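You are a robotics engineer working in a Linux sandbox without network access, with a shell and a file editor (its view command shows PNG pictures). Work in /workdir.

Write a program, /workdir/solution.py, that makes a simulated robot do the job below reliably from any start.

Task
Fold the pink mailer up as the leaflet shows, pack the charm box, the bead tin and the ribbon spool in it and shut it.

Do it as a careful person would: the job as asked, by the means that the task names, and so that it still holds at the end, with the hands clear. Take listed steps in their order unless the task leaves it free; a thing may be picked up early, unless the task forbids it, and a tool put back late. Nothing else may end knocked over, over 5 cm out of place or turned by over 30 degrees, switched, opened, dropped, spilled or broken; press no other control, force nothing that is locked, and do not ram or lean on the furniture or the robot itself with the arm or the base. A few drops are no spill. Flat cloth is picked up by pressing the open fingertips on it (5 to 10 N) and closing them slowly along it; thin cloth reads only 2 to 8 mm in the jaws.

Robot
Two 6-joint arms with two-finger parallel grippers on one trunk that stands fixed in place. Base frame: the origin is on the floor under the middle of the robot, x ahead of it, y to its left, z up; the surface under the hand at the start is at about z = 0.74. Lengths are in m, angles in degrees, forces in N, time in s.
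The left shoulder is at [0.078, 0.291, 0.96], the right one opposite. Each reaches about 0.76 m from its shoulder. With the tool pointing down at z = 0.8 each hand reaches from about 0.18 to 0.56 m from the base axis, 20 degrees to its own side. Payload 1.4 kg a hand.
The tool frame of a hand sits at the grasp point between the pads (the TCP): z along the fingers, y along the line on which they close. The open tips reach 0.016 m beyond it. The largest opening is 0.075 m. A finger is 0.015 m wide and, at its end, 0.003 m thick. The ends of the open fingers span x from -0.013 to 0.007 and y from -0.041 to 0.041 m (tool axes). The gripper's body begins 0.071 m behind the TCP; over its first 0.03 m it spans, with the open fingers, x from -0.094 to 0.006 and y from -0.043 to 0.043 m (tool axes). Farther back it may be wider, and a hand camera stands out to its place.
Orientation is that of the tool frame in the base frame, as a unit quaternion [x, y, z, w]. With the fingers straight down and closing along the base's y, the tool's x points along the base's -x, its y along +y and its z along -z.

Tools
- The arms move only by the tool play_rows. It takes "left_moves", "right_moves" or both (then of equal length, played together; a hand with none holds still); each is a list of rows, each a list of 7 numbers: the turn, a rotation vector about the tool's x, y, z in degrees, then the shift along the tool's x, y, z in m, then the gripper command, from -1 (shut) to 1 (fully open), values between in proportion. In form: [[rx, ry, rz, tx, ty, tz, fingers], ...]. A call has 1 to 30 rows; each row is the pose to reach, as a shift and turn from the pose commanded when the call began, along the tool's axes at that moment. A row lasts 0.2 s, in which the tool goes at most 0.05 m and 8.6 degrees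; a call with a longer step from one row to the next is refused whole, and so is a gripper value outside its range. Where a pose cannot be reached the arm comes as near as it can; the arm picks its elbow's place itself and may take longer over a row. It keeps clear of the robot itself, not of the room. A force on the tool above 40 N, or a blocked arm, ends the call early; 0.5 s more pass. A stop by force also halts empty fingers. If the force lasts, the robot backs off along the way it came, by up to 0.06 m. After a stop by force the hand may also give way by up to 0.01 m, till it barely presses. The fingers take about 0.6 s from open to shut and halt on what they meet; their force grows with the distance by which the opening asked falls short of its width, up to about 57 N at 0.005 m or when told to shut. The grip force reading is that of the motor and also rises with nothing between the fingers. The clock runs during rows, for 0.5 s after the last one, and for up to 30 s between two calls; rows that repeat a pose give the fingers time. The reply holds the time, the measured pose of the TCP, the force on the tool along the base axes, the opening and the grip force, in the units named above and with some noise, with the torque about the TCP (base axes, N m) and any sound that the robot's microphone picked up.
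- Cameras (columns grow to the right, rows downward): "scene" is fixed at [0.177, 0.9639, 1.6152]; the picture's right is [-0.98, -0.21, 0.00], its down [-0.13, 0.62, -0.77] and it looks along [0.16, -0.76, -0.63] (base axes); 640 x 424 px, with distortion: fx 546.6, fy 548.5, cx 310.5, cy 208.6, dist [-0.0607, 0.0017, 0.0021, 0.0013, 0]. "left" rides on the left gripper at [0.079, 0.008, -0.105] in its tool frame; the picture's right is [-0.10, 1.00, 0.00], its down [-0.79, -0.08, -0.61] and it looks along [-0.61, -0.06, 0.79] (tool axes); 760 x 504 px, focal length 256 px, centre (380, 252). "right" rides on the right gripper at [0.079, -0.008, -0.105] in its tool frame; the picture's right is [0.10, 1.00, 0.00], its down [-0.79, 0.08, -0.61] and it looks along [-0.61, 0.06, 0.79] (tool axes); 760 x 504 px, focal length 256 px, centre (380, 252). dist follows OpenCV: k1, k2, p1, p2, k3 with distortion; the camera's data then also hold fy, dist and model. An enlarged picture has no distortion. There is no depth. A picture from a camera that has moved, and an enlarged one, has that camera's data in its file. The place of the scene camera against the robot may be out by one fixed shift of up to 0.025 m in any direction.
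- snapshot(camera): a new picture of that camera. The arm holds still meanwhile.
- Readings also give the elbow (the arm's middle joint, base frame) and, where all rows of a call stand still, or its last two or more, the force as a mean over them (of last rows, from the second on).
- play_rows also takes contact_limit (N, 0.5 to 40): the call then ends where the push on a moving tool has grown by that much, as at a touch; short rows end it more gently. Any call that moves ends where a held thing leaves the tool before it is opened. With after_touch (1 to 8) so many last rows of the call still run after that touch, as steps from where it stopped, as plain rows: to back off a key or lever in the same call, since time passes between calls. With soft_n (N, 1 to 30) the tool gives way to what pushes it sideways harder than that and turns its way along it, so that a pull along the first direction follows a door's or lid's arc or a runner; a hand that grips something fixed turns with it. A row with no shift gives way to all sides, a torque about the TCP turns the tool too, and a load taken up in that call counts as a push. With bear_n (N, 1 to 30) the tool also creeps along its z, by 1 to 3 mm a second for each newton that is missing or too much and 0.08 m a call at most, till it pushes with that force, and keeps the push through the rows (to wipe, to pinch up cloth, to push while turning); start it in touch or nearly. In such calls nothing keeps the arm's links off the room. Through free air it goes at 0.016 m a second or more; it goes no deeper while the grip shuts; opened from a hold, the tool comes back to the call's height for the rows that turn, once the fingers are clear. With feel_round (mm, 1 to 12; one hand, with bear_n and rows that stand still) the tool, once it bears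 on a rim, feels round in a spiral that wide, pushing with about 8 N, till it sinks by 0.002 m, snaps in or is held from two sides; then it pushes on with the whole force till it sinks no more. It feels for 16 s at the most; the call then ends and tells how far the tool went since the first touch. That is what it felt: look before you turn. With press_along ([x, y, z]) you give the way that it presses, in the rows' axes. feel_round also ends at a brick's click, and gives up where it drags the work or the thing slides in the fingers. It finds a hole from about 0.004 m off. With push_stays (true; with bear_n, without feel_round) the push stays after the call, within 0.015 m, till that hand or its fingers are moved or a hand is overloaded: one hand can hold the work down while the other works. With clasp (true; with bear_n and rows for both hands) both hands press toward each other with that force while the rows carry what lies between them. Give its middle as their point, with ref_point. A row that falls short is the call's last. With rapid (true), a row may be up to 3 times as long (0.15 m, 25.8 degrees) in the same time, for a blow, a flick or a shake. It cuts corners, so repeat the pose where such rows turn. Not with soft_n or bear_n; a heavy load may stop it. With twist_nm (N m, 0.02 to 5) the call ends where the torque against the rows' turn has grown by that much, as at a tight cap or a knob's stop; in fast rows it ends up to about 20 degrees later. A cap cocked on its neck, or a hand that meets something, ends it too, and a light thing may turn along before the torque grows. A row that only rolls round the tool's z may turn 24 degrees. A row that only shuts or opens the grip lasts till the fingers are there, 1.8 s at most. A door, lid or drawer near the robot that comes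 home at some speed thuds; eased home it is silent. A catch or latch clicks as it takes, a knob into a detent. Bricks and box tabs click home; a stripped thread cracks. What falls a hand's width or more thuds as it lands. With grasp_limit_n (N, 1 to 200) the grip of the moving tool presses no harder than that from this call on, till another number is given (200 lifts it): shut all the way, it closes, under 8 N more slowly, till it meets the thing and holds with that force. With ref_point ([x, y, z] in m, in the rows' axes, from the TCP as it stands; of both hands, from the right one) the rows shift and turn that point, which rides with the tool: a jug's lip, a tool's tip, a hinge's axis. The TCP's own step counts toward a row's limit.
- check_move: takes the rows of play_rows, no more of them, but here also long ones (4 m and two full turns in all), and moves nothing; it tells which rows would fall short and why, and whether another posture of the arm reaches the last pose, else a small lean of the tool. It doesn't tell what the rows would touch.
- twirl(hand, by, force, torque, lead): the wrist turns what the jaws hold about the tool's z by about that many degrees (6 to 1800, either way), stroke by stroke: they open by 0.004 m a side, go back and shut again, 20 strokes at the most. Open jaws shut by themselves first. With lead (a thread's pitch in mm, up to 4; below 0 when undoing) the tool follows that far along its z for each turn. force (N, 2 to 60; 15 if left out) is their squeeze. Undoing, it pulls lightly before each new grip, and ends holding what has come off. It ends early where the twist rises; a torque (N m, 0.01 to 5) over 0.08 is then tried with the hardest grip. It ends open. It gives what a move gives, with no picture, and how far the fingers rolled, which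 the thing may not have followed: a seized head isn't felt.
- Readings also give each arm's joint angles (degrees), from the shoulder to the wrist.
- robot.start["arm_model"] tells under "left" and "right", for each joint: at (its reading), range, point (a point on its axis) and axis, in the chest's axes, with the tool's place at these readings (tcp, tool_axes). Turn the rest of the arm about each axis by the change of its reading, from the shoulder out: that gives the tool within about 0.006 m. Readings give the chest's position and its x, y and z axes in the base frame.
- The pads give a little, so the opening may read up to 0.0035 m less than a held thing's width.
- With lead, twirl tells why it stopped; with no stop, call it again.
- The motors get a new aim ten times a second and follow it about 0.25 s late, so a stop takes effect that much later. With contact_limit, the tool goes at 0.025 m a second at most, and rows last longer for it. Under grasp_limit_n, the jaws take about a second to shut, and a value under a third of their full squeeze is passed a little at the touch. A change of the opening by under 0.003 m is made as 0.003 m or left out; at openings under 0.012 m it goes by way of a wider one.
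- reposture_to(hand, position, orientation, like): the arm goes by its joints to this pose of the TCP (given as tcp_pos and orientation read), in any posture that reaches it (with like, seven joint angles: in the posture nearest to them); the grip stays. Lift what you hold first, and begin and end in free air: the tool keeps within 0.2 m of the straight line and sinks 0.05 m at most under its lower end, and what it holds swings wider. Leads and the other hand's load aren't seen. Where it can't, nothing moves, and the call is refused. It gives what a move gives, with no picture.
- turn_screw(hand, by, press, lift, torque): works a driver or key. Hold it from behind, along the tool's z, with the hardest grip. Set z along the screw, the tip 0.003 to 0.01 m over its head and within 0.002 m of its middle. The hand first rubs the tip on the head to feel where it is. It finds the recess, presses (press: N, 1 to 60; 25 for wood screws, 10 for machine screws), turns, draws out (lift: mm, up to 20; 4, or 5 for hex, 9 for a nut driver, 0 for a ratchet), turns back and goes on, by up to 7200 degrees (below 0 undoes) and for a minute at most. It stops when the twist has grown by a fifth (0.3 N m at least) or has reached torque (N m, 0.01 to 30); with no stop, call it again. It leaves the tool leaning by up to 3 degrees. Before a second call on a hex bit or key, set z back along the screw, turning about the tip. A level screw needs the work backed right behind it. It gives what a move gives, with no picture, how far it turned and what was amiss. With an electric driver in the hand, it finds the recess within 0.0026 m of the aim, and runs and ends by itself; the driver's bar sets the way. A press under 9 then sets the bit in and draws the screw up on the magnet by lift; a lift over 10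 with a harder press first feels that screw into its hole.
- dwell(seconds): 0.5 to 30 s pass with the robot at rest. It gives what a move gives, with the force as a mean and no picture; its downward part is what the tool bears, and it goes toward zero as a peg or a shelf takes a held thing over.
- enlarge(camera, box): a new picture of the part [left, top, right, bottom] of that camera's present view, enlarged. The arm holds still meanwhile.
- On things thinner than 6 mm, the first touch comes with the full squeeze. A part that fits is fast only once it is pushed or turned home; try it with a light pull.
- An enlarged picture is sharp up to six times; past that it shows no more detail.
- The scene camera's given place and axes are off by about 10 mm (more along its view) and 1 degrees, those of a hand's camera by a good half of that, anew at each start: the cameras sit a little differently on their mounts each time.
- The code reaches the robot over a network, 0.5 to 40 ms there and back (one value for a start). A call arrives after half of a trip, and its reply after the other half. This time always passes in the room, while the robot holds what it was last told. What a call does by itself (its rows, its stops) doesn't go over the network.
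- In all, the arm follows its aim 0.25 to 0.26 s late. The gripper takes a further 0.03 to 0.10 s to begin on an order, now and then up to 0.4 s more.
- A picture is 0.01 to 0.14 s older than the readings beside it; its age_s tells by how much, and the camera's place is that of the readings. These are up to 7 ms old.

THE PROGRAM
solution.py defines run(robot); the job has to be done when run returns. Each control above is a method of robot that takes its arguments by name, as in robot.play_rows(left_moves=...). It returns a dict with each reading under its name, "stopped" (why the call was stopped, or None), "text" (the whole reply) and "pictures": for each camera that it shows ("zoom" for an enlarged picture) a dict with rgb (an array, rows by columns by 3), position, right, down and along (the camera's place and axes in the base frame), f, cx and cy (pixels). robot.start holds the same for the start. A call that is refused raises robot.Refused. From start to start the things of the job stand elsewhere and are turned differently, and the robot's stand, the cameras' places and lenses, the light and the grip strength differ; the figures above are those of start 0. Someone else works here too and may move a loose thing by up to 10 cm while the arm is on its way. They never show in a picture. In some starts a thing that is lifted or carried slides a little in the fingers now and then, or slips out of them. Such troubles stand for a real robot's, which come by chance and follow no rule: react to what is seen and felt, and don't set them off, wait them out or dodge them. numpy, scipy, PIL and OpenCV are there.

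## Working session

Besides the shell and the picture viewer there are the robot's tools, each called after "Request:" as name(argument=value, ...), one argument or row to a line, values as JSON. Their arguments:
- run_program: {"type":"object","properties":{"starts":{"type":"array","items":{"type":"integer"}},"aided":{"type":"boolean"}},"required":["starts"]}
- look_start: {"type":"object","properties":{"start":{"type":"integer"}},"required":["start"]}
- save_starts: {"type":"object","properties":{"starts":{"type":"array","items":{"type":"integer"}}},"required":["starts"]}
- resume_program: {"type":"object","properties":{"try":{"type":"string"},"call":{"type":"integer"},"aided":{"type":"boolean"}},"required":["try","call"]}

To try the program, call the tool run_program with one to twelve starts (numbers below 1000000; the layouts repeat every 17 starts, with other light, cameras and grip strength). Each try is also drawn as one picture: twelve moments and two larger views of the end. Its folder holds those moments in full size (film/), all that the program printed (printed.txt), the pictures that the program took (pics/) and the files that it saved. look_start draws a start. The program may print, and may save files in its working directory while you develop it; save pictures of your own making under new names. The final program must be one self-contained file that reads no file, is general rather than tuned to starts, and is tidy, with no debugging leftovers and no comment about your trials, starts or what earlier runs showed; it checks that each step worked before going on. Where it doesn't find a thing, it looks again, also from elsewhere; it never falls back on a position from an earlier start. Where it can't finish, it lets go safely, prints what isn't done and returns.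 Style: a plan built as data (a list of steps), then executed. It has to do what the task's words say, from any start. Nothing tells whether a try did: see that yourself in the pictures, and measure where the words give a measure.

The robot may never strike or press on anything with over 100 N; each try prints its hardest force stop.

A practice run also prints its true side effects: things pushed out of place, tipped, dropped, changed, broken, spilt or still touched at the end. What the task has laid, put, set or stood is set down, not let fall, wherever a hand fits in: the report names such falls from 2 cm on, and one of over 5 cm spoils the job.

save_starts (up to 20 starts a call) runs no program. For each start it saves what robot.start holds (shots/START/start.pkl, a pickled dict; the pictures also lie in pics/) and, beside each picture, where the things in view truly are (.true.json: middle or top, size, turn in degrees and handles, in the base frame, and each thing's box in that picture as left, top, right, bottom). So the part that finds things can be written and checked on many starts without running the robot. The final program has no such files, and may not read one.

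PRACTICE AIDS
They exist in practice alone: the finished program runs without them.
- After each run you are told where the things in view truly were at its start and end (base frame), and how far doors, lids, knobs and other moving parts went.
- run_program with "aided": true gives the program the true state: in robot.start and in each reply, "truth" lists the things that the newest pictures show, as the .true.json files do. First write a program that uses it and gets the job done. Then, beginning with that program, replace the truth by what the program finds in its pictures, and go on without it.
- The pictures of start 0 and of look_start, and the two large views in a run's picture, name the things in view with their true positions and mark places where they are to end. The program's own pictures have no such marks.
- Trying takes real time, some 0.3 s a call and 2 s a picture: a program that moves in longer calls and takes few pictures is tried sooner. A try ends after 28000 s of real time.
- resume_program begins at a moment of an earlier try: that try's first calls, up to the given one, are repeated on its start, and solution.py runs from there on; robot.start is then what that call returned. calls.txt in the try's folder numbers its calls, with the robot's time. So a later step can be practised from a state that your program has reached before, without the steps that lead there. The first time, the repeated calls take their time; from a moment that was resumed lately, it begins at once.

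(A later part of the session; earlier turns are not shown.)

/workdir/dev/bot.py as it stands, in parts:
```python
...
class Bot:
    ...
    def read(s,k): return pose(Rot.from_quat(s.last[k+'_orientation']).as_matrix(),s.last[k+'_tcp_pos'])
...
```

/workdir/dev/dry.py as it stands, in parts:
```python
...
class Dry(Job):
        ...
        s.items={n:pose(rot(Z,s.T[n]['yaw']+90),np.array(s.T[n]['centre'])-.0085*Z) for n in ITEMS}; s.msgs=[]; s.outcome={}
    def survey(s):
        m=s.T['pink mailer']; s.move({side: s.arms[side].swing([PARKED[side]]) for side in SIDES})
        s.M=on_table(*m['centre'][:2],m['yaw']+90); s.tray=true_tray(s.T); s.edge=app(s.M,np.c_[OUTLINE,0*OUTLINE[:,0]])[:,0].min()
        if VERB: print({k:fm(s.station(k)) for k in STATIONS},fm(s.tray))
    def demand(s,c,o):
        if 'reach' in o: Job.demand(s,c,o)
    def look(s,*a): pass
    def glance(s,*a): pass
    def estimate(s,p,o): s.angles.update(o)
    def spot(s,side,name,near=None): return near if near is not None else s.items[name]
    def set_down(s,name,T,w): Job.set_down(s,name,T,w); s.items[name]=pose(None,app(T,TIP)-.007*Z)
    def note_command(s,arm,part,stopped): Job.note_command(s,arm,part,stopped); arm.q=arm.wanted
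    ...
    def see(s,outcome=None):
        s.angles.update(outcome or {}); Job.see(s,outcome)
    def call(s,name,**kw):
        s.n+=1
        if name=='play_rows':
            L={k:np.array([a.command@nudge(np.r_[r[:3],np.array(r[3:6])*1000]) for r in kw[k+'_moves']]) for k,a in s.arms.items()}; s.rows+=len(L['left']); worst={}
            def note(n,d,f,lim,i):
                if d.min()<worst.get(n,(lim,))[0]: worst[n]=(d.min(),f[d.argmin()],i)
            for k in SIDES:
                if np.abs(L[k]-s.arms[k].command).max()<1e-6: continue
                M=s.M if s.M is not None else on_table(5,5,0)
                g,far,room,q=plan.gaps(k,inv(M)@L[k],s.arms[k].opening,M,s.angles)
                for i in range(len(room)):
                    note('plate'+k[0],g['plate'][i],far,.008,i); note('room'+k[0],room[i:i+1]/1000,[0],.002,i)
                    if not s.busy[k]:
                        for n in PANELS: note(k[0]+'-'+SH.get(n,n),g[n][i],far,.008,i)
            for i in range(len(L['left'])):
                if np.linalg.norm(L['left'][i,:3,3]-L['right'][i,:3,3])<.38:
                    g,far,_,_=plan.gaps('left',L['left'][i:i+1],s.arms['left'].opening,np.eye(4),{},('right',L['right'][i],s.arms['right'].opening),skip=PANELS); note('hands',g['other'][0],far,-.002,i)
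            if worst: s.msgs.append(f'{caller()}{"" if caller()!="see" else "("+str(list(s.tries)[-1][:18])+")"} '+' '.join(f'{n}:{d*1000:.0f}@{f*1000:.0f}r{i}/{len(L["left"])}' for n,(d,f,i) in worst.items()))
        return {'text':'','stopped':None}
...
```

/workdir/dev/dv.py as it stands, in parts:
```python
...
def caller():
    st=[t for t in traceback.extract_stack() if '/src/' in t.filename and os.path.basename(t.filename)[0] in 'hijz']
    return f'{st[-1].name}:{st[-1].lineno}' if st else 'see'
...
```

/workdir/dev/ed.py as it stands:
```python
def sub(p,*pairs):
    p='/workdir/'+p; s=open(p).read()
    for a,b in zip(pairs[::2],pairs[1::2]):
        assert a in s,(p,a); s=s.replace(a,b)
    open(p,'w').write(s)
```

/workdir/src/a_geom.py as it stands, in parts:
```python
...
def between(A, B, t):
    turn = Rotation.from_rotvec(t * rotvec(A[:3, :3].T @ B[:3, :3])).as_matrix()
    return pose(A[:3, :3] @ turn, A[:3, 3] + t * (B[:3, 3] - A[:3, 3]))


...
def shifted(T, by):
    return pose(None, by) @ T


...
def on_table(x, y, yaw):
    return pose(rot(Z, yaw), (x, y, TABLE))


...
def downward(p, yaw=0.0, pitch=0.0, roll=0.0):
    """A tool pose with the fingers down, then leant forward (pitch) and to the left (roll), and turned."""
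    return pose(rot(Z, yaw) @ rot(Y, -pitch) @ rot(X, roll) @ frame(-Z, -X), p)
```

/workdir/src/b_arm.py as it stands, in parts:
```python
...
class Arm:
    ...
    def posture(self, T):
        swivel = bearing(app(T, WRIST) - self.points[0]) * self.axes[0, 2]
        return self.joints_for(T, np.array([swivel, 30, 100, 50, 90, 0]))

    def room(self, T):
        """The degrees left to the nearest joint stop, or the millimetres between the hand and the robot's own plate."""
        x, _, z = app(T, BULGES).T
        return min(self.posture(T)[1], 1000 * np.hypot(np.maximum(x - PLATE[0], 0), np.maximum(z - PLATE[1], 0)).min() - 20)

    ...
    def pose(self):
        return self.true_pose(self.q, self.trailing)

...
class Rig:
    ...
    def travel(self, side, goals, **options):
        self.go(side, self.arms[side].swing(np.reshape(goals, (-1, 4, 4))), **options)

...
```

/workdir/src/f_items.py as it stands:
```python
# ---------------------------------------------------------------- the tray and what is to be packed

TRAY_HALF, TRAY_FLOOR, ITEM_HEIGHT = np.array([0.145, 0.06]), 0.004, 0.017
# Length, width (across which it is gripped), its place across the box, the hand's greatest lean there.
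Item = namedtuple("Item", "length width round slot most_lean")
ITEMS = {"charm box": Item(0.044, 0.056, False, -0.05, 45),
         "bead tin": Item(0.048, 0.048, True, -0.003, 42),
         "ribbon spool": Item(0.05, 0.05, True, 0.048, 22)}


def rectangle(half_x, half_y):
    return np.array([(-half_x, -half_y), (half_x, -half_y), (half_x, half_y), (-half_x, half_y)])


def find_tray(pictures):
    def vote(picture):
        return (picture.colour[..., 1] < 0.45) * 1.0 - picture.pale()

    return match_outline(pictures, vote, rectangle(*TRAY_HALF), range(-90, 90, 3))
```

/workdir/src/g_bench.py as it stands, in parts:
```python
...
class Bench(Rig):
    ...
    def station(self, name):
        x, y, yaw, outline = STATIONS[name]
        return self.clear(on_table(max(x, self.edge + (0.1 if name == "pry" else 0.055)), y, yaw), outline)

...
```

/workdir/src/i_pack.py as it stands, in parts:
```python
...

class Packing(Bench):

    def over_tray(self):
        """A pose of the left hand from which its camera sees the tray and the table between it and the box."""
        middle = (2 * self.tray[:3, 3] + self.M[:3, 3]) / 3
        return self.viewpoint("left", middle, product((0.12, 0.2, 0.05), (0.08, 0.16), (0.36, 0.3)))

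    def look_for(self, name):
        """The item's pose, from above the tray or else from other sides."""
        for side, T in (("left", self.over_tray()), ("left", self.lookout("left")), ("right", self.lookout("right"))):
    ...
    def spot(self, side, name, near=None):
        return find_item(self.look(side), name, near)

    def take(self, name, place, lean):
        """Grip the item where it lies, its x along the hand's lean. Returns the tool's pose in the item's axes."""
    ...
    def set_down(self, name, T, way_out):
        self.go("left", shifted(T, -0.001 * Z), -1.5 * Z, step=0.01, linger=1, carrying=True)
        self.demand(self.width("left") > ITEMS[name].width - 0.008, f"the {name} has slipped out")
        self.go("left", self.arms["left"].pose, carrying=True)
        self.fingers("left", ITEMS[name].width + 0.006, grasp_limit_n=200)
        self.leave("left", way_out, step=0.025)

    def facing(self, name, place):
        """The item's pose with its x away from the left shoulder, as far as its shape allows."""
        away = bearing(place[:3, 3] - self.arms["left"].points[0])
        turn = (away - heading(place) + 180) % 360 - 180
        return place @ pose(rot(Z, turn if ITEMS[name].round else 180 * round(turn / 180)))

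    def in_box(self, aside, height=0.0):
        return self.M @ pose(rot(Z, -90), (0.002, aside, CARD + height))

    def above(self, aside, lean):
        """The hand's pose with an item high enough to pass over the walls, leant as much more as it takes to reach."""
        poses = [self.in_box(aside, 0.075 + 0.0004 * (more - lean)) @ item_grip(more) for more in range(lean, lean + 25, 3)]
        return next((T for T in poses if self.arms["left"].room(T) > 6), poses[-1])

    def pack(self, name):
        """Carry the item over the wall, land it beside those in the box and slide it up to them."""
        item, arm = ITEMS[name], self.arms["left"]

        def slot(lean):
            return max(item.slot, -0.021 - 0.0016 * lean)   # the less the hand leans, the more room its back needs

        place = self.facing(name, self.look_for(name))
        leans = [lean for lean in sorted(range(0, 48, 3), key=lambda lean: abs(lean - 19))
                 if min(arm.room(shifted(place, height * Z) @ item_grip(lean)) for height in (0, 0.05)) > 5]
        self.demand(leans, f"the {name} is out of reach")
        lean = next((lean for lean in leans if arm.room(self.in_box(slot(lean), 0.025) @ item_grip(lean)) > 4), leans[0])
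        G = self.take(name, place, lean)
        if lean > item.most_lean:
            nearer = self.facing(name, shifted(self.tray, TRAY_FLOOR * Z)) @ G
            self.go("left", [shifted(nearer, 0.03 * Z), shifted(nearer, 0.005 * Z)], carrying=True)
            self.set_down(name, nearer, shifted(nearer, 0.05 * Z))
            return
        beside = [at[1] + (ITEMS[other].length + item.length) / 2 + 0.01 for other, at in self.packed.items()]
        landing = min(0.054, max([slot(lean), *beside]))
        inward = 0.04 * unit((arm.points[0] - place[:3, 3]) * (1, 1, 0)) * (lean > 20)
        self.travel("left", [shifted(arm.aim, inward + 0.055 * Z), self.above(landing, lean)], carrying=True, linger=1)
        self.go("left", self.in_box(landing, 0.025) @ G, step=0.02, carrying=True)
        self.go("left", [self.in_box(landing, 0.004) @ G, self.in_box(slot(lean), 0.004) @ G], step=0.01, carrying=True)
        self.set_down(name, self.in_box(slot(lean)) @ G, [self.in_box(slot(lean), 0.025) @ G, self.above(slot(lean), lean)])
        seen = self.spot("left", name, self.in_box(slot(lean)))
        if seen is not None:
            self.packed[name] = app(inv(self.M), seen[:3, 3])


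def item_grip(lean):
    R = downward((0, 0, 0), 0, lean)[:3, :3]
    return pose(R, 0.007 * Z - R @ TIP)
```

Request:
run_program(
  starts=[3],
  aided=true,
)

```text
start 3: the program ran to its end; ended at 662 s after 697 calls; force stops 0; side effects: ribbon spool was let fall 4 cm into its place; picture: runs/078_start3/film.png
truly, at the start (base frame, m): pink mailer middle [0.344, -0.135, 0.741], turned -83.0 degrees; charm box middle [0.335, 0.172, 0.752], turned -99.0 degrees; pink mailer inside top [0.348, -0.134, 0.743], turned -83.0 degrees; bead tin middle [0.422, 0.152, 0.752], turned -113.0 degrees; ribbon spool middle [0.51, 0.132, 0.752], turned -88.0 degrees; pink mailer front wall middle [0.255, -0.146, 0.741], turned to 0.0 degrees (shut 90.0, open 0.0); order tray middle [0.422, 0.152, 0.744], turned -103.0 degrees; pink mailer left outer wall middle [0.329, -0.01, 0.741], turned to -0.0 degrees (shut 90.0, open 0.0); pink mailer left front ear middle [0.242, -0.03, 0.741], turned to -0.0 degrees (shut 90.0, open 0.0); pink mailer back wall middle [0.434, -0.123, 0.741], turned to -0.0 degrees (shut 90.0, open 0.0); pink mailer left inner wall middle [0.321, 0.058, 0.741], turned to 0.0 degrees (shut 90.0, open 0.0); pink mailer right outer wall middle [0.36, -0.259, 0.741], turned to -0.0 degrees (shut 90.0, open 0.0); pink mailer right front ear middle [0.27, -0.261, 0.741], turned to -0.0 degrees (shut 90.0, open 0.0); pink mailer left wall top middle [0.325, 0.024, 0.741], turned to 0.0 degrees (shut 90.0, open 0.0); pink mailer left back ear middle [0.419, -0.008, 0.741], turned to 0.0 degrees (shut 90.0, open 0.0); pink mailer right back ear middle [0.447, -0.239, 0.741], turned to 0.0 degrees (shut 90.0, open 0.0)
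truly, at the end (base frame, m): pink mailer middle [0.234, -0.211, 0.741], turned -82.0 degrees; charm box middle [0.238, -0.261, 0.751], turned -169.0 degrees; pink mailer inside top [0.238, -0.21, 0.743], turned -82.0 degrees; bead tin middle [0.23, -0.198, 0.752], turned -168.0 degrees; ribbon spool middle [0.413, -0.058, 0.748], turned -161.0 degrees; pink mailer tuck flap middle [0.34, -0.195, 0.938], turned to 0.0 degrees (shut 90.0, open 0.0); pink mailer lid middle [0.311, -0.2, 0.858], turned to -21.1 degrees (shut 90.0, open 0.0); pink mailer right lid wing middle [0.327, -0.304, 0.859], turned to 0.1 degrees (shut 90.0, open 0.0); pink mailer left lid wing middle [0.296, -0.095, 0.859], turned to -0.3 degrees (shut 90.0, open 0.0); pink mailer right wall top middle [0.247, -0.3, 0.805], turned to 81.1 degrees (shut 90.0, open 0.0); pink mailer back wall middle [0.292, -0.202, 0.773], turned to 90.8 degrees (shut 90.0, open 0.0); pink mailer right outer wall middle [0.247, -0.304, 0.773], turned to 89.6 degrees (shut 90.0, open 0.0); pink mailer left wall top middle [0.22, -0.122, 0.805], turned to 81.0 degrees (shut 90.0, open 0.0); pink mailer front wall middle [0.175, -0.22, 0.773], turned to 89.5 degrees (shut 90.0, open 0.0); pink mailer left back ear middle [0.252, -0.117, 0.771], turned to 89.5 degrees (shut 90.0, open 0.0); pink mailer left inner wall middle [0.221, -0.126, 0.775], turned to 98.3 degrees (shut 90.0, open 0.0)
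truly, parts that move: pink mailer front wall turns from 90 (shut) to 0 (open) degrees: 0 at the start, 0 to 146.4 on the way, 89.5 at the end; pink mailer left outer wall turns from 90 (shut) to 0 (open) degrees: -0 at the start, -0.1 to 90.7 on the way, 89.6 at the end; pink mailer left front ear turns from 90 (shut) to 0 (open) degrees: -0 at the start, -23.5 to 170.6 on the way, 89.5 at the end; pink mailer back wall turns from 90 (shut) to 0 (open) degrees: -0 at the start, -0 to 144.7 on the way, 90.8 at the end; pink mailer left inner wall turns from 90 (shut) to 0 (open) degrees: 0 at the start, 0 to 109.6 on the way, 98.3 at the end; pink mailer right outer wall turns from 90 (shut) to 0 (open) degrees: -0 at the start, -0 to 90.7 on the way, 89.6 at the end; pink mailer right front ear turns from 90 (shut) to 0 (open) degrees: -0 at the start, -23.5 to 172 on the way, 89.6 at the end; pink mailer left wall top turns from 90 (shut) to 0 (open) degrees: 0 at the start, 0 to 99 on the way, 81 at the end
CRASH Trouble('right hand would fall short: row 4, 5, 6, 7, 8, 9, 10, 11, 12, 13, 14, 15 (row 4: joint 4 at its end (1 is at the shoulder); short by 0.01 m and 1.0 degrees; no clear posture reaches th
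```

```bash
cd /workdir; wc runs/078_start3/log.txt; grep -E "^==|Trouble|seen|CRASH|tray|calib|!" runs/078_start3/log.txt | cut -c1-220; ls runs/078_start3
```

```text
  318  4905 27781 runs/078_start3/log.txt
== find the mailer #1 call 0 t=0
calibrated (0.339,-0.139,6.5) true (0.344,-0.135,7.2)
100 find_tray:21     l[76 360 262] e[1 -3 0] f[0.3 -1.2 -2] w59.9 |0,0,-0 t0 
tray (0.425,0.145,-15.0) (0.422,0.152,167.1)
  seen (0.340,-0.139,6.5) 
== slide the blank between the hands #1 call 106 t=88
  seen (0.352,-0.180,-15.0) 
== slide the blank between the hands #2 call 121 t=104
  seen (0.367,-0.190,-23.0) 
== pry the front of the blank up #1 call 136 t=118
  seen (0.369,-0.188,-23.8) BW=16 TIP=17
== start the back crease #1 call 167 t=147
  seen (0.369,-0.188,-24.1) BW=49 TIP=49
== fold the front wall up #1 call 193 t=181
  seen (0.376,-0.125,-65.4) FW=85 LFE=-10 BW=45 RFE=-10
== fold the back wall up #1 call 217 t=214
  seen (0.375,-0.124,-65.6) FW=80 LFE=-10 BW=45 RFE=-10
  seen (0.375,-0.124,-65.6) FW=80 LFE=-10 BW=81 RFE=-10 LBE=-7 RBE=-7 LID=-20
== turn the mailer square to the robot #1 call 256 t=262
  seen (0.378,-0.194,-9.0) FW=80 LFE=-10 BW=70 RFE=-10 LBE=-7 RBE=-7 LID=-23
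== fold the right ears in #1 call 275 t=280
  seen (0.379,-0.194,-8.6) FW=83 LFE=-10 BW=70 RFE=-10 LBE=-7 RBE=-7 LID=-23
  seen (0.379,-0.194,-8.6) FW=83 LFE=-10 BW=64 RFE=-10 LBE=-7 RBE=100 LID=-23
  seen (0.381,-0.194,-7.8) FW=83 LFE=-10 BW=64 RFE=101 LBE=-7 RBE=100 LID=-23
== fold the left ears in #1 call 322 t=349
  seen (0.353,-0.195,-3.1) FW=84 LFE=-10 BW=65 RFE=100 LBE=-7 RBE=100 LID=-23
  seen (0.353,-0.195,-3.3) FW=84 LFE=-10 BW=64 RFE=100 LBE=99 RBE=100 LID=-23
  seen (0.353,-0.196,-3.2) FW=84 LFE=100 BW=64 RFE=100 LBE=99 RBE=100 LID=-23
== stand both walls upright #1 call 369 t=408
  seen (0.353,-0.194,-3.3) FW=92 LFE=100 BW=64 RFE=100 LBE=99 RBE=100 LID=-23
  seen (0.361,-0.196,4.3) FW=87 LFE=100 BW=80 RFE=97 LBE=99 RBE=100 LID=-19
== roll the right side wall over and lock it #1 call 404 t=441
  seen (0.362,-0.197,5.3) FW=87 LFE=100 BW=90 RFE=97 LBE=99 RBE=100 LID=-18
    ! 456 stopped in row 3 (right hand): the held thing left the tool; the commanded pose is now the measured one
    ! 462 stopped in row 3 (right hand): the held thing left the tool; the commanded pose is now the measured one
    ! 473 heard: click, click
  seen (0.364,-0.195,5.8) FW=88 LFE=100 BW=91 ROW=90 RFE=90 LBE=99 RBE=90 RIW=99 RWT=80 LID=-19
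== roll the left side wall over and lock it #1 call 489 t=505
  seen (0.364,-0.196,5.6) FW=88 LFE=100 BW=91 ROW=90 RFE=90 LBE=99 RBE=90 RIW=100 RWT=81 LID=-19
    ! 543 stopped in row 3 (left hand): the held thing left the tool; the commanded pose is now the measured one
    ! 547 stopped in row 3 (left hand): the held thing left the tool; the commanded pose is now the measured one
    ! 551 stopped in row 2 (left hand): the held thing left the tool; the commanded pose is now the measured one
    ! 560 heard: click, click
  seen (0.367,-0.188,-2.5) FW=89 LOW=90 LFE=90 BW=91 LIW=98 ROW=90 RFE=90 LWT=81 LBE=90 RBE=90 RIW=98 RWT=81 LID=-19
== bring the box to the tray #1 call 576 t=570
  seen (0.348,-0.069,1.3) FW=89 LOW=90 LFE=90 BW=90 LIW=98 ROW=90 RFE=90 LWT=81 LBE=90 RBE=90 RIW=98 RWT=81 LID=-20
== pack the charm box #1 call 599 t=588
  seen (0.353,-0.069,-2.5) FW=89 LOW=90 LFE=90 BW=90 LIW=98 ROW=90 RFE=90 LWT=81 LBE=90 RBE=90 RIW=98 RWT=81 LID=-20
== pack the bead tin #1 call 631 t=614
  seen (0.355,-0.082,-8.4) FW=89 LOW=90 LFE=90 BW=90 LIW=98 ROW=90 RFE=90 LWT=81 LBE=90 RBE=90 RIW=98 RWT=81 LID=-21
== pack the ribbon spool #1 call 663 t=637
  seen (0.228,-0.214,7.6) FW=89 LOW=90 LFE=90 BW=91 LIW=98 ROW=90 RFE=90 LWT=81 LBE=90 RBE=90 RIW=98 RWT=81 LID=-21
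== fold the lid's wings in #1 call 695 t=661
Trouble in the step 'fold the lid's wings in': right hand would fall short: row 9, 10, 11, 12, 13 (row 9: the arm would meet the robot's body; short by 0.023 m and 6.0 degrees; no clear posture reaches the last pose from
CRASH Trouble('right hand would fall short: row 4, 5, 6, 7, 8, 9, 10, 11, 12, 13, 14, 15 (row 4: joint 4 at its end (1 is at the shoulder); short by 0.01 m and 1.0 degrees; no clear posture reaches the last pose from her
calls.txt
data_0102_tray.pkl
data_0106_box.pkl
data_0109_glance.pkl
data_0121_box.pkl
data_0124_glance.pkl
data_0136_box.pkl
data_0139_glance.pkl
data_0167_box.pkl
data_0170_glance.pkl
data_0193_box.pkl
data_0196_glance.pkl
data_0217_box.pkl
data_0220_glance.pkl
data_0229_box.pkl
data_0256_box.pkl
data_0259_glance.pkl
data_0275_box.pkl
data_0278_glance.pkl
data_0287_box.pkl
data_0299_box.pkl
data_0322_box.pkl
data_0325_glance.pkl
data_0338_box.pkl
data_0350_box.pkl
data_0369_box.pkl
data_0372_glance.pkl
data_0381_box.pkl
data_0404_box.pkl
data_0407_glance.pkl
data_0418_box.pkl
data_0489_box.pkl
data_0492_glance.pkl
data_0501_box.pkl
data_0576_box.pkl
data_0579_glance.pkl
data_0599_box.pkl
data_0602_item.pkl
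data_0605_item.pkl
data_0627_item.pkl
data_0631_box.pkl
data_0634_item.pkl
data_0637_item.pkl
data_0659_item.pkl
data_0663_box.pkl
data_0666_item.pkl
data_0669_item.pkl
data_0691_item.pkl
data_0695_box.pkl
film
film.png
log.txt
pics
printed.txt
solution.py
state_0000.pkl
state_0106.pkl
state_0121.pkl
state_0136.pkl
state_0167.pkl
state_0193.pkl
state_0217.pkl
state_0256.pkl
state_0275.pkl
state_0322.pkl
state_0369.pkl
state_0404.pkl
state_0489.pkl
state_0576.pkl
state_0599.pkl
state_0631.pkl
state_0663.pkl
state_0695.pkl
```

View /workdir/runs/078_start3/film.png

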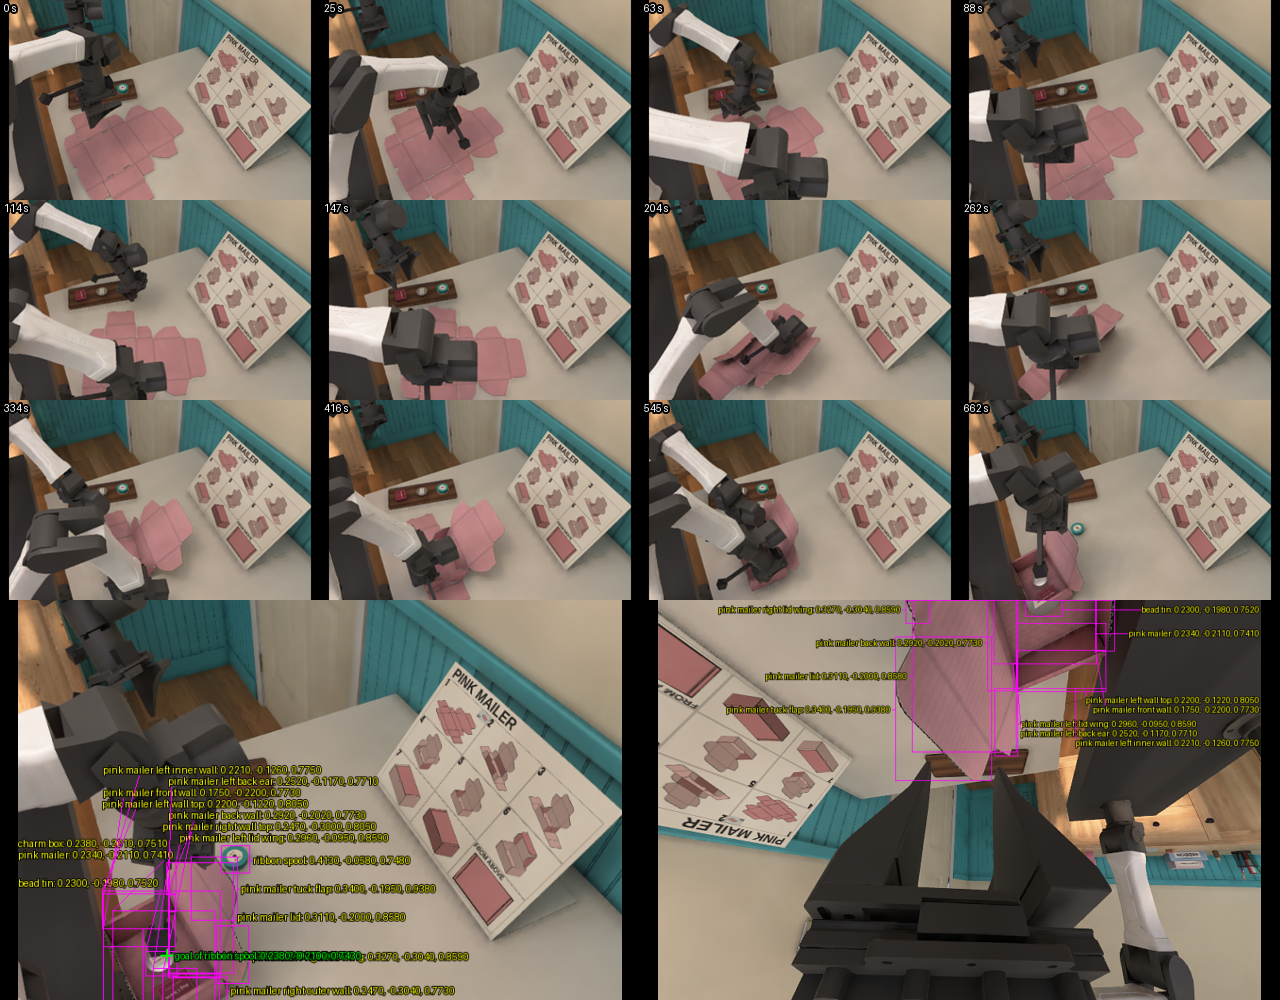

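```bash
cd /workdir; sed -n '/== bring the box/,$p' runs/078_start3/log.txt | cut -c1-200; grep -n -E "^ *(67[0-9]|68[0-9])" runs/078_start3/calls.txt | cut -c1-200
```

```text
== bring the box to the tray #1 call 576 t=570
578 hold_side:212    r[-27 -92 94] e[1 1 1] f[-0 0 0.5] w35.0 l[-108 514 214] e[-1 0 0] f[-0 -0.1 -0.4] w40.3 |-0,-0,-0 t0 
581 hold_side:213    r[-5 -89 26] e[5 -1 4] f[-1.1 -0.3 4.3] w35.0 |-0,-0,-0 t0 
583 hold_side:214    r[-5 -90 25] e[4 -1 4] f[-1.2 -0.2 4.7] w8.7 |-0,1,-0 t0 
585 hold_side:215    r[-5 -89 24] e[5 -1 5] f[-1.3 -0.3 -0.7] w8.7 |-0,1,-0 t0 
587 fetch_box:285    r[-24 27 26] e[4 4 4] f[-0.3 0 1.4] w8.7 |-24,117,4 t0 
589 fetch_box:285    r[-6 -94 25] e[5 4 5] f[-0.1 -0.1 -3.1] w8.7 |2,-5,-1 t0 
591 fetch_box:286    r[-4 -94 26] e[3 3 4] f[-0 0.1 1.8] w8.7 |3,-4,-1 t0 
593 fetch_box:286    r[-3 -94 26] e[3 3 4] f[-0.1 0.1 1.9] w39.8 |3,-4,-1 t0 
595 fetch_box:286    r[-27 -92 95] e[0 2 -1] f[0.4 0.3 -1.1] w39.8 |3,-4,-1 t0 
597 work_through:77  l[-31 138 283] e[-1 0 -2] f[0.4 -0.4 -1.4] w40.3 r[-56 -157 284] e[0 -1 -1] f[0.1 0.2 -0.6] w39.8 |3,-4,-1 t0 
  seen (0.348,-0.069,1.3) FW=89 LOW=90 LFE=90 BW=90 LIW=98 ROW=90 RFE=90 LWT=81 LBE=90 RBE=90 RIW=98 RWT=81 LID=-20
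== pack the charm box #1 call 599 t=588
601 look_for:13      l[26 187 244] e[-1 -1 1] f[-0.1 -0.5 -1.1] w75.0 |0,0,-0 t0 
   charm box [0.335, 0.172, 0.752] -99.0 0 in box [-9 236 4]
604 take:26          l[-8 237 61] e[-1 -1 -1] f[0.2 -0.1 -0.9] w75.0 |-0,0,-0 t0 
   charm box [0.335, 0.172, 0.752] -99.0 0 in box [-9 236 4]
607 take:33          l[-9 238 10] e[0 -2 0] f[0 -0.3 -0.1] w75.0 |-0,0,-0 t0 
609 take:34          l[-10 239 9] e[1 -2 2] f[-0.4 0 2] w59.9 |-0,0,-0 t0 
612 take:37          l[-7 238 41] e[-2 -1 -1] f[0.1 -0.4 -1.2] w54.6 |-0,0,-0 t0 
614 pack:82          l[4 -48 86] e[-2 -2 -1] f[-0.1 -0.3 -0.4] w54.6 |5,-1,-4 t0 LID=-20
616 pack:83          l[3 -48 36] e[-1 -2 -1] f[-0 -0.2 -0.3] w54.6 |5,-1,-4 t0 
618 pack:84          l[3 -48 14] e[-1 -2 0] f[-0.1 -0 0.1] w54.6 |5,-1,-4 t0 
620 set_down:41      l[2 -45 7] e[0 -5 2] f[-0.2 0.1 -0.3] w54.6 |5,-1,-4 t0 
622 set_down:43      l[2 -45 7] e[0 0 0] f[-0 -0.2 -0.4] w54.6 |5,-1,-4 t0 
624 set_down:44      l[0 -43 4] e[1 -1 2] f[-0.4 0.4 1.3] w61.6 |5,-1,-4 t0 
626 set_down:45      l[2 -48 81] e[0 -2 4] f[-0.3 0.3 1.1] w61.6 |5,-1,-4 t0 
   charm box [0.356, -0.11, 0.751] -178.0 0 in box [2 -46 3]
629 work_through:77  l[-35 136 283] e[2 1 -3] f[0.7 -0.6 -1.6] w61.6 r[-53 -158 282] e[0 0 1] f[0.1 0.1 0] w39.8 |5,-1,-4 t0 
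  seen (0.353,-0.069,-2.5) FW=89 LOW=90 LFE=90 BW=90 LIW=98 ROW=90 RFE=90 LWT=81 LBE=90 RBE=90 RIW=98 RWT=81 LID=-20
== pack the bead tin #1 call 631 t=614
633 look_for:13      l[9 188 244] e[0 0 1] f[-0.1 -0.1 0.3] w74.8 |0,-0,-0 t0 
   bead tin [0.422, 0.153, 0.752] -113.0 0 in box [58 219 4]
636 take:26          l[58 219 61] e[0 1 0] f[0.3 -0.1 -0.8] w74.8 |-0,0,-0 t0 
   bead tin [0.422, 0.153, 0.752] -113.0 0 in box [58 219 4]
639 take:33          l[58 220 11] e[0 0 -1] f[0.2 -0.2 -0.5] w74.8 |-0,0,-0 t0 
641 take:34          l[57 221 9] e[1 -2 1] f[-0.2 -0.3 0.6] w59.6 |-0,0,-0 t0 
644 take:37          l[58 221 39] e[0 -2 1] f[-0.2 -0.4 0.4] w46.5 |-0,0,-0 t0 
646 pack:82          l[2 10 84] e[0 -1 1] f[0.1 0.2 0.4] w46.5 |3,-13,-6 t0 
648 pack:83          l[2 10 35] e[0 -1 0] f[0.1 0 0] w46.5 |3,-13,-6 t0 
650 pack:84          l[2 -1 14] e[0 -2 0] f[0.4 -0.5 -1.4] w46.5 |3,-13,-6 t0 
652 set_down:41      l[2 -2 8] e[0 -1 1] f[0.4 -0.5 -2.5] w46.5 |3,-13,-6 t0 
654 set_down:43      l[0 -1 8] e[2 0 0] f[0.4 -0.6 -1.1] w46.5 |3,-13,-6 t0 
656 set_down:44      l[2 -2 8] e[0 1 -1] f[0.3 -0.4 -1.3] w53.5 |3,-13,-6 t0 
658 set_down:45      l[2 -2 83] e[0 -1 2] f[0.1 -0 -0.1] w53.5 |3,-13,-6 t0 
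   bead tin [0.359, -0.065, 0.752] 178.0 0 in box [2 -0 4]
661 work_through:77  l[-41 131 281] e[-1 1 -1] f[0.3 -0.7 -1.2] w53.5 r[-43 -163 281] e[0 -1 2] f[-0.1 -0.3 1.1] w39.8 |3,-13,-6 t0 
  seen (0.355,-0.082,-8.4) FW=89 LOW=90 LFE=90 BW=90 LIW=98 ROW=90 RFE=90 LWT=81 LBE=90 RBE=90 RIW=98 RWT=81 LID=-21
== pack the ribbon spool #1 call 663 t=637
665 look_for:13      l[-13 197 244] e[0 -1 0] f[-0.1 -0.4 -0.6] w74.5 |-0,0,-0 t0 
   ribbon spool [0.51, 0.133, 0.752] -88.0 0 in box [121 229 4]
668 take:26          l[120 229 61] e[1 0 -1] f[0.2 -0.2 -0.3] w74.5 |0,0,0 t0 
   ribbon spool [0.51, 0.133, 0.752] -88.0 0 in box [121 229 4]
671 take:33          l[121 230 11] e[0 -1 -1] f[0 -0.2 -0.2] w74.5 |0,0,0 t0 
673 take:34          l[121 230 9] e[0 -1 2] f[-0.5 -0.2 1] w59.6 |0,0,0 t0 
676 take:37          l[119 231 38] e[2 -2 2] f[0.1 -0.4 0.3] w49.0 |0,0,0 t0 
678 pack:82          l[6 60 88] e[-4 -5 -3] f[-0.1 -1 -2.3] w49.0 |-81,-107,17 t0 LID=-14
680 pack:83          l[21 44 58] e[-19 10 -23] f[0.6 -1.4 -10.3] w49.0 |-100,-140,22 t0 LID=-33 LLW=-2
682 pack:84          l[38 33 47] e[-37 15 -33] f[0.2 -2.3 -14.6] w49.0 |-105,-146,18 t0 LID=-41
684 set_down:41      l[45 29 43] e[-43 19 -34] f[-0.3 -1.9 -15.8] w49.0 |-107,-148,16 t0 LID=-44 LLW=-4
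686 set_down:43      l[48 25 46] e[-3 4 -3] f[-0.1 0.1 -1.2] w49.0 |-107,-150,16 t0 LID=-22 LLW=-1
688 set_down:44      l[48 25 47] e[-3 4 -3] f[-0.2 0.2 -1.1] w56.0 |-107,-150,16 t0 
690 set_down:45      l[3 50 84] e[-1 -2 1] f[-0 -0.5 -0.5] w56.0 |-107,-149,16 t0 
   ribbon spool [0.413, -0.058, 0.748] -161.0 0 in box [50 26 -0]
693 work_through:77  l[-56 123 280] e[1 0 0] f[-0.4 0.2 0.4] w56.0 r[-25 -171 282] e[-1 -1 2] f[0 -0.2 1] w39.8 |-107,-149,16 t0 
  seen (0.228,-0.214,7.6) FW=89 LOW=90 LFE=90 BW=91 LIW=98 ROW=90 RFE=90 LWT=81 LBE=90 RBE=90 RIW=98 RWT=81 LID=-21
== fold the lid's wings in #1 call 695 t=661
696 hold_side:212    r[73 -44 282] e[-1 -1 2] f[-0 -0.2 1] w39.8 l[124 248 280] e[1 -1 0] f[-0.3 0.3 0.4] w56.0 |0,0,0 t0 
Trouble in the step 'fold the lid's wings in': right hand would fall short: row 9, 10, 11, 12, 13 (row 9: the arm would meet the robot's body; short by 0.023 m and 6.0 degrees; no clear posture reache
697 work_through:77  l[124 248 280] e[1 -1 0] f[-0.3 0.3 0.4] w56.0 r[73 -44 282] e[-1 -1 2] f[-0 -0.2 1] w39.8 |0,0,0 t0 
CRASH Trouble('right hand would fall short: row 4, 5, 6, 7, 8, 9, 10, 11, 12, 13, 14, 15 (row 4: joint 4 at its end (1 is at the shoulder); short by 0.01 m and 1.0 degrees; no clear posture reaches th
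670:670 643.1 s check_move
671:671 644.6 s play_rows
672:672 644.6 s check_move
673:673 645.7 s play_rows
674:674 647.0 s dwell
675:675 647.0 s check_move
676:676 647.9 s play_rows
677:677 647.9 s check_move
678:678 652.0 s play_rows
679:679 652.1 s check_move
680:680 653.2 s play_rows
681:681 653.2 s check_move
682:682 654.5 s play_rows
683:683 654.5 s check_move
684:684 655.4 s play_rows
685:685 655.5 s check_move
686:686 656.6 s play_rows
687:687 656.6 s check_move
688:688 657.7 s play_rows
689:689 657.7 s check_move
```

```bash
cd /workdir; export OMP_NUM_THREADS=1; cat > /tmp/t1.py <<'E'
import sys; sys.argv=['x','1','2']; sys.path.insert(0,'/workdir/dev')
from dry import *
s=Dry(4); s.survey(); arm=s.arms['left']
print(arm.limits.T)
for x in (.32,.345,.38):
  for y in (-.045,-.11,-.16):
    for yaw in (-5,2,12):
        s.M=on_table(x,y,yaw); o=f'{x} {y} {yaw:3d} '
        for v,leans in ((-.021,(0,)),(-.05,(18,30,42)),(0,(0,18,30,42)),(.048,(0,12,21))):
            o+=f' | v{v}: '+' '.join(f'{int(min(arm.room(s.in_box(v,h)@item_grip(l)) for h in (0,.025)))}/{int(arm.room(s.above(v,l)))}' for l in leans)
        print(o)
s.M=on_table(.345,-.16,2); print(np.round(arm.posture(s.in_box(-.05,0)@item_grip(18))[0]),np.round(arm.posture(s.in_box(-.05,0)@item_grip(42))[0]),np.round(arm.posture(s.in_box(.048,0)@item_grip(21))[0]))
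E
python3 /tmp/t1.py; sed -n 1,60p dev/plan.py
```

```text
[[-148 -88 2 -88 2 -118]
 [173 118 175 88 178 118]]
0.32 -0.045  -5  | v-0.021: 28/19 | v-0.05: 50/41 62/58 50/54 | v0: 32/23 55/46 51/56 41/45 | v0.048: 39/30 52/43 51/52
0.32 -0.045   2  | v-0.021: 27/18 | v-0.05: 51/42 61/61 48/51 | v0: 31/22 57/48 49/54 38/41 | v0.048: 39/30 54/44 48/53
0.32 -0.045  12  | v-0.021: 25/16 | v-0.05: 53/44 60/64 46/49 | v0: 30/22 59/50 46/51 34/37 | v0.048: 39/30 55/46 45/50
0.32 -0.11  -5  | v-0.021: -90/8 | v-0.05: 38/30 60/52 62/62 | v0: 14/11 48/39 66/57 54/58 | v0.048: 28/19 45/36 57/48
0.32 -0.11   2  | v-0.021: -90/17 | v-0.05: 38/31 61/54 63/66 | v0: 12/10 49/41 64/60 51/54 | v0.048: 28/19 47/38 60/51
0.32 -0.11  12  | v-0.021: -90/17 | v-0.05: 37/31 63/57 61/65 | v0: 10/9 51/43 62/64 47/51 | v0.048: 28/19 49/40 60/54
0.32 -0.16  -5  | v-0.021: -90/10 | v-0.05: -90/12 40/34 61/58 | v0: -90/18 37/29 59/51 61/61 | v0.048: 11/8 37/28 51/43
0.32 -0.16   2  | v-0.021: -90/12 | v-0.05: -90/13 41/36 62/60 | v0: -90/20 38/31 62/55 63/66 | v0.048: 12/9 39/30 54/46
0.32 -0.16  12  | v-0.021: -90/14 | v-0.05: -90/15 43/38 63/63 | v0: -90/22 40/33 64/58 60/63 | v0.048: 12/11 41/32 58/49
0.345 -0.045  -5  | v-0.021: 24/15 | v-0.05: 47/38 64/55 56/57 | v0: 28/20 52/43 57/57 47/51 | v0.048: 36/27 49/40 56/49
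0.345 -0.045   2  | v-0.021: 23/13 | v-0.05: 48/39 66/58 53/57 | v0: 28/19 54/45 54/59 43/47 | v0.048: 36/27 51/42 53/52
0.345 -0.045  12  | v-0.021: 21/11 | v-0.05: 49/41 65/61 51/54 | v0: 27/18 57/48 51/56 39/42 | v0.048: 36/27 53/44 50/55
0.345 -0.11  -5  | v-0.021: -90/18 | v-0.05: 29/20 54/48 60/60 | v0: -90/11 44/35 62/53 58/58 | v0.048: 24/15 42/33 54/45
0.345 -0.11   2  | v-0.021: -90/18 | v-0.05: 28/19 55/51 65/65 | v0: -90/11 46/37 66/57 56/60 | v0.048: 24/15 44/35 57/48
0.345 -0.11  12  | v-0.021: -90/18 | v-0.05: 28/18 56/52 66/70 | v0: -90/10 48/39 67/61 52/55 | v0.048: 24/15 46/37 61/52
0.345 -0.16  -5  | v-0.021: -90/21 | v-0.05: -90/8 31/24 54/51 | v0: -90/15 27/17 52/47 60/60 | v0.048: -90/7 33/23 48/39
0.345 -0.16   2  | v-0.021: -90/10 | v-0.05: -90/12 33/26 57/54 | v0: -90/18 29/20 56/51 65/65 | v0.048: -90/10 35/26 51/42
0.345 -0.16  12  | v-0.021: -90/14 | v-0.05: -90/15 35/29 60/57 | v0: -90/22 32/23 59/55 65/68 | v0.048: -90/12 37/28 55/46
0.38 -0.045  -5  | v-0.021: 17/12 | v-0.05: 41/32 59/50 56/56 | v0: 22/13 47/38 61/52 53/53 | v0.048: 31/22 44/36 54/45
0.38 -0.045   2  | v-0.021: 14/10 | v-0.05: 42/33 62/53 60/60 | v0: 21/12 49/41 63/57 52/55 | v0.048: 31/23 47/38 57/48
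0.38 -0.045  12  | v-0.021: 9/8 | v-0.05: 44/35 66/57 59/62 | v0: 20/10 52/43 60/62 47/50 | v0.048: 31/23 49/40 58/52
0.38 -0.11  -5  | v-0.021: -90/19 | v-0.05: 3/20 43/37 59/58 | v0: -90/13 38/28 56/48 56/56 | v0.048: 16/12 36/27 48/40
0.38 -0.11   2  | v-0.021: -90/20 | v-0.05: -3/21 44/39 63/61 | v0: -90/15 40/31 61/52 60/60 | v0.048: 16/13 39/30 52/43
0.38 -0.11  12  | v-0.021: -90/22 | v-0.05: -5/6 46/41 64/64 | v0: -90/16 43/34 65/57 60/63 | v0.048: 17/14 41/32 56/48
0.38 -0.16  -5  | v-0.021: -90/-90 | v-0.05: -90/10 9/12 43/39 | v0: -90/15 -90/17 41/35 58/56 | v0.048: -90/19 21/8 41/32
0.38 -0.16   2  | v-0.021: -90/-90 | v-0.05: -90/16 14/17 47/43 | v0: -90/21 3/8 45/40 63/61 | v0.048: -90/14 26/15 45/37
0.38 -0.16  12  | v-0.021: -90/-5 | v-0.05: -90/21 18/22 50/47 | v0: -90/13 11/15 49/44 65/66 | v0.048: -90/20 30/21 50/41
[60 87 8 68 82 -27] [56 58 75 9 69 -25] [54 53 76 33 78 -32]
import sys; sys.path.insert(0,'/workdir/dev')
from dv import *
def hand_cloud(w=0.0,side='right'):
    P=[]
    zs=[16,12,8,2,-4,-10,-18,-26,-34,-42,-52,-60,-68]
    for z in zs:
        x0=np.interp(-z,[-16,8,42,52,68],[-7,-27,-62,-96,-96]); t=np.interp(-z,[-16,8,42,52,68],[3.3,7,24,27,29])
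        for x in np.linspace(x0,7,max(2,int((7-x0)/12)+2)):
            for s in(1,-1):
                P.append((x,s*(t+w*500),z,0))
                if w>0.01 or x in(x0,7): P.append((x,s*w*500,z,0))
    for x in np.linspace(-85,-4,6):
        for y in np.linspace(-33,33,5):
            if x in(-85,-4) or abs(y)==33: P.append((x,y,-80,11))
    P+=[(-44,0,z,30) for z in(-110,-135,-160,-180)]+[(-84,0,-100,16)]+[(x,0,-123,7) for x in range(-10,70,12)]+[(84,8*SIGN[side],-118,20)]
    P=np.array(P,float)/1000
    return P[:,:3],P[:,3]
def ik(side,T):
    """vectorised; returns room (deg), q-ish, extra spheres"""
    R=T[:,:3,:3]; W=T[:,:3,3]+R@np.array([-.044,0,-.167]); b=np.array([.06,.3*SIGN[side],.96])
    d=W-b; r=np.hypot(d[:,0],d[:,1]); e=np.c_[d[:,:2]/r[:,None],0*r]; n=np.cross(Z,e); z=R[:,:,2]
    zr=(z*e).sum(1); zn=(z*n).sum(1); pitch=np.degrees(np.arctan2(-z[:,2],zr)); j5=np.degrees(np.arcsin(np.clip(zn,-1,1)))
    d4=e*cos(pitch)[:,None]-Z*sin(pitch)[:,None]; a5=-e*sin(pitch)[:,None]-Z*cos(pitch)[:,None]
    j6=np.degrees(np.arctan2((np.cross(a5,R[:,:,0])*z).sum(1),(a5*R[:,:,0]).sum(1)))
    pr=r-.02-.0737*cos(pitch); pz=d[:,2]+.0737*sin(pitch); D=np.hypot(pr,pz); L1,L2=.264,.2522
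    c=(D*D-L1*L1-L2*L2)/(2*L1*L2); bend=np.degrees(np.arccos(np.clip(c,-1,1)))
    up=np.degrees(np.arctan2(pz,pr)+np.arctan2(L2*sin(bend),L1+L2*cos(bend))); j2=90-up; j3=bend+13.7; j4=pitch-j2-(j3-90)
    room=np.min([88-abs(j4),75-abs(j5),118-abs(j6),j3-35,175-j3,118-j2],axis=0); room[c>1]=-30
    J4=W-.0737*d4; El=b+e*(.02+L1*cos(up))[:,None]+Z*(L1*sin(up))[:,None]
    ex=np.stack([W-a5*.04,W-a5*.062,J4,J4*.8+El*.2,J4*.6+El*.4,J4*.4+El*.6,J4*.2+El*.8,El],1)
    return room,np.c_[j2,j3,j4,j5,j6],ex
EXR=np.array([.03,.03,.042,.035,.035,.035,.035,.045])
def panel_dist(P,poses,names=None):
    out={}
    for n,T in poses.items():
        if names is not None and n not in names: continue
        L=(P-T[:3,3].astype(np.float32))@T[:3,:3].astype(np.float32); C=PANELS[n].corners[:,:2]; E=np.roll(C,-1,0)-C
        N=np.c_[E[:,1],-E[:,0]]/np.linalg.norm(E,axis=1)[:,None]
        d2=(L[...,:2]@N.T.astype(np.float32)-(N*C).sum(1).astype(np.float32)).max(-1)
        out[n]=np.hypot(np.maximum(d2,0),L[...,2])-CARD/2
    return out
def body(side,T,w,M):
    """points (box frame) and radii of hands at box-frame poses T"""
    P,r=hand_cloud(w,side); room,q,ex=ik(side,M@T)
    pts=np.concatenate([np.einsum('nij,pj->npi',T[:,:3,:3],P)+T[:,None,:3,3],app(inv(M),ex)],1)
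    far=np.r_[np.minimum(np.linalg.norm(P-(0,w/2,.016),axis=1),np.linalg.norm(P-(0,-w/2,.016),axis=1)),np.full(len(EXR),.2)]
    return pts.astype(np.float32),np.r_[r,EXR],far,room,q
def gaps(side,T,w,M,angles,other=None,skip=(),near=0.012):
    """clearances (m) per obstacle, as dict of (N,P) arrays"""
    pts,r,far,room,q=body(side,T,w,M)
    g={n:d-r for n,d in panel_dist(pts,fold(angles)).items() if n not in skip}
    g['table']=pts[...,2]-r
    Wd=app(M,pts); g['plate']=np.hypot(np.maximum(Wd[...,0]-.175,0),np.maximum(np.maximum(.775-Wd[...,2],Wd[...,2]-.86),0))-r
    if other is not None:
        from scipy.spatial import cKDTree
        op,orr,_,_,_=body(other[0],other[1][None],other[2],M); op=op[0]
        sm=orr==0; d=cKDTree(op[sm]).query(pts,distance_upper_bound=.1)[0]
        big=(np.linalg.norm(pts[:,:,None]-op[~sm],axis=-1)-orr[~sm]).min(-1)
        g['other']=np.minimum(d,big)-r-.018
    return g,far,room,q
```

```bash
cd /workdir; export OMP_NUM_THREADS=1; python3 - <<'E'
import sys; sys.path.insert(0,'dev')
from ed import sub
s=open('src/i_pack.py').read()
i=s.index('    def in_box(')
s=s[:i]+'''    def in_box(self, aside, height=0.0):
        return self.M @ pose(rot(Z, -90), (0.002, aside, CARD + height))

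    def slots(self, name):
        """Places across the box where the item can land, and to which it then slides: at an end, or next in the row."""
        half = ITEMS[name].length / 2
        if not self.packed:
            return [(s * (0.075 - half),) * 2 for s in (1, -1)]
        s = -np.sign(next(iter(self.packed.values())))
        taken = max(s * aside + ITEMS[other].length / 2 for other, aside in self.packed.items())
        return [(s * min(taken + half + 0.01, 0.08 - half), s * min(taken + half + 0.002, 0.076 - half))]

    def ease(self, lean, places):
        """How well the left arm reaches these places with the hand at this lean."""
        rooms = [self.arms["left"].room(shifted(P, height * Z) @ item_grip(lean)) for P in places for height in (0, 0.06)]
        return min(*rooms, 25) - 0.1 * abs(lean - 19)

    def pack(self, name):
        """Carry the item round the lid's wing and over the wall, land it beside the others and slide it up to them."""
        arm, place = self.arms["left"], self.facing(name, self.look_for(name))
        ways = [(self.ease(lean, [place, self.in_box(landing), self.in_box(slot)]), lean, landing, slot)
                for landing, slot in self.slots(name) for lean in LEANS if hand_fits(lean, landing)]
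        ease, lean, landing, slot = max(ways)
        if ease < 3:
            self.bring_nearer(name, place)
            return
        G = self.take(name, place, lean)
        gate = self.in_box(max(0.19, app(inv(self.M), place[:3, 3])[1] - 0.03), 0.075) @ G
        level = shifted(arm.aim, 0.045 * Z)
        self.travel("left", [level, pose(between(level, gate, 0.5)[:3, :3], gate[:3, 3]), gate], carrying=True)
        self.travel("left", self.in_box(landing, 0.078) @ G, carrying=True, linger=1)
        self.go("left", self.in_box(landing, 0.025) @ G, step=0.02, carrying=True)
        self.go("left", [self.in_box(landing, 0.004) @ G, self.in_box(slot, 0.004) @ G], step=0.01, carrying=True)
        self.set_down(name, self.in_box(slot) @ G, [self.in_box(slot, height) @ G for height in (0.025, 0.085)])
        seen = self.spot("left", name, self.in_box(slot))
        if seen is not None:
            self.packed[name] = app(inv(self.M), seen[:3, 3])[1]

    def bring_nearer(self, name, place):
        """Lay the item in the middle of the tray, where the hand can take it at any lean."""
        middle = self.facing(name, shifted(self.tray, TRAY_FLOOR * Z))
        ease, lean = max((self.ease(lean, [place, middle]), lean) for lean in LEANS)
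        self.demand(ease > 0, f"the {name} is out of reach")
        T = middle @ self.take(name, place, lean)
        self.go("left", [shifted(T, 0.03 * Z), shifted(T, 0.005 * Z)], carrying=True)
        self.set_down(name, T, shifted(T, 0.05 * Z))


def item_grip(lean):
    R = downward((0, 0, 0), 0, lean)[:3, :3]
    return pose(R, 0.007 * Z - R @ TIP)


def hand_fits(lean, aside):
    """Whether the fingers, which widen toward their backs, keep clear of both side walls."""
    return (-0.021 - aside) / 0.0016 <= lean <= np.interp(aside, (-0.05, 0, 0.05), (45, 42, 22))


'''
s=s.replace('''class Packing(Bench):
''','''LEANS = range(-12, 48, 3)


class Packing(Bench):
''')
open('src/i_pack.py','w').write(s)
sub('src/f_items.py','''# Length, width (across which it is gripped), its place across the box, the hand's greatest lean there.
Item = namedtuple("Item", "length width round slot most_lean")
ITEMS = {"charm box": Item(0.044, 0.056, False, -0.05, 45),
         "bead tin": Item(0.048, 0.048, True, -0.003, 42),
         "ribbon spool": Item(0.05, 0.05, True, 0.048, 22)}''','''Item = namedtuple("Item", "length width round")   # it is gripped across its width
ITEMS = {"charm box": Item(0.044, 0.056, False), "bead tin": Item(0.048, 0.048, True), "ribbon spool": Item(0.05, 0.05, True)}''')
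sub('dev/dry.py',"if not s.busy[k]:\n                        for n in PANELS:","if not s.busy[k] or caller().startswith(('pack','take','set_down')):\n                        for n in (PANELS if not s.busy[k] else ['lid','tuck flap','left lid wing','right lid wing','left outer wall','right inner wall','left inner wall','back wall','front wall']):")
sub('dev/dry.py',"    def survey(s):\n","    def survey(s):\n        if os.environ.get('FROM'): return s.skip()\n        s.survey0()\n    def skip(s):\n        s.survey0(); s.M=s.station('left side')\n        for p in PLAN:\n            if os.environ['FROM'] in p.what: break\n            s.angles.update(p.outcome)\n        s.see()\n    def survey0(s):\n")
E
FROM=bring timeout 500 python3 dev/dry.py
```

```text
set_down:48 l-LID all 3..6
set_down:48 l-BW all 6..8
pack:88 l-RIW all 4..4
take:29 l-LLW 1:6 3:0 4:3 5:1 7:0 9:-1 11:2 14:-1 16:0
take:36 l-LLW 1:4 3:0 5:-1 7:-1 9:2 11:3 16:1
pack:88 l-LIW all -13..7
set_down:44 l-LOW 1:4 2:5 4:-6 5:-7 10:5 11:5 12:5 15:-4
set_down:44 l-LIW all -8..3
set_down:46 l-LOW 1:6 2:6 4:-14 5:-1 10:6 11:6 12:6 15:1
set_down:46 l-LIW all -7..3
set_down:48 l-LLW 1:6 2:5 3:8 4:6 8:8 10:5 11:5 12:5 15:6
pack:87 l-LOW 4:0
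pack:87 l-LIW 4:1
pack:88 l-LOW 4:-20 5:4 15:4
set_down:48 l-LOW 4:3
set_down:48 l-LIW 4:4
fold_wings:38 roomr 4:0
pack:85 l-LLW 7:8 13:8 14:1 16:0
work_through:77 l-LLW 10:8
take:29 l-TF 16:7
```

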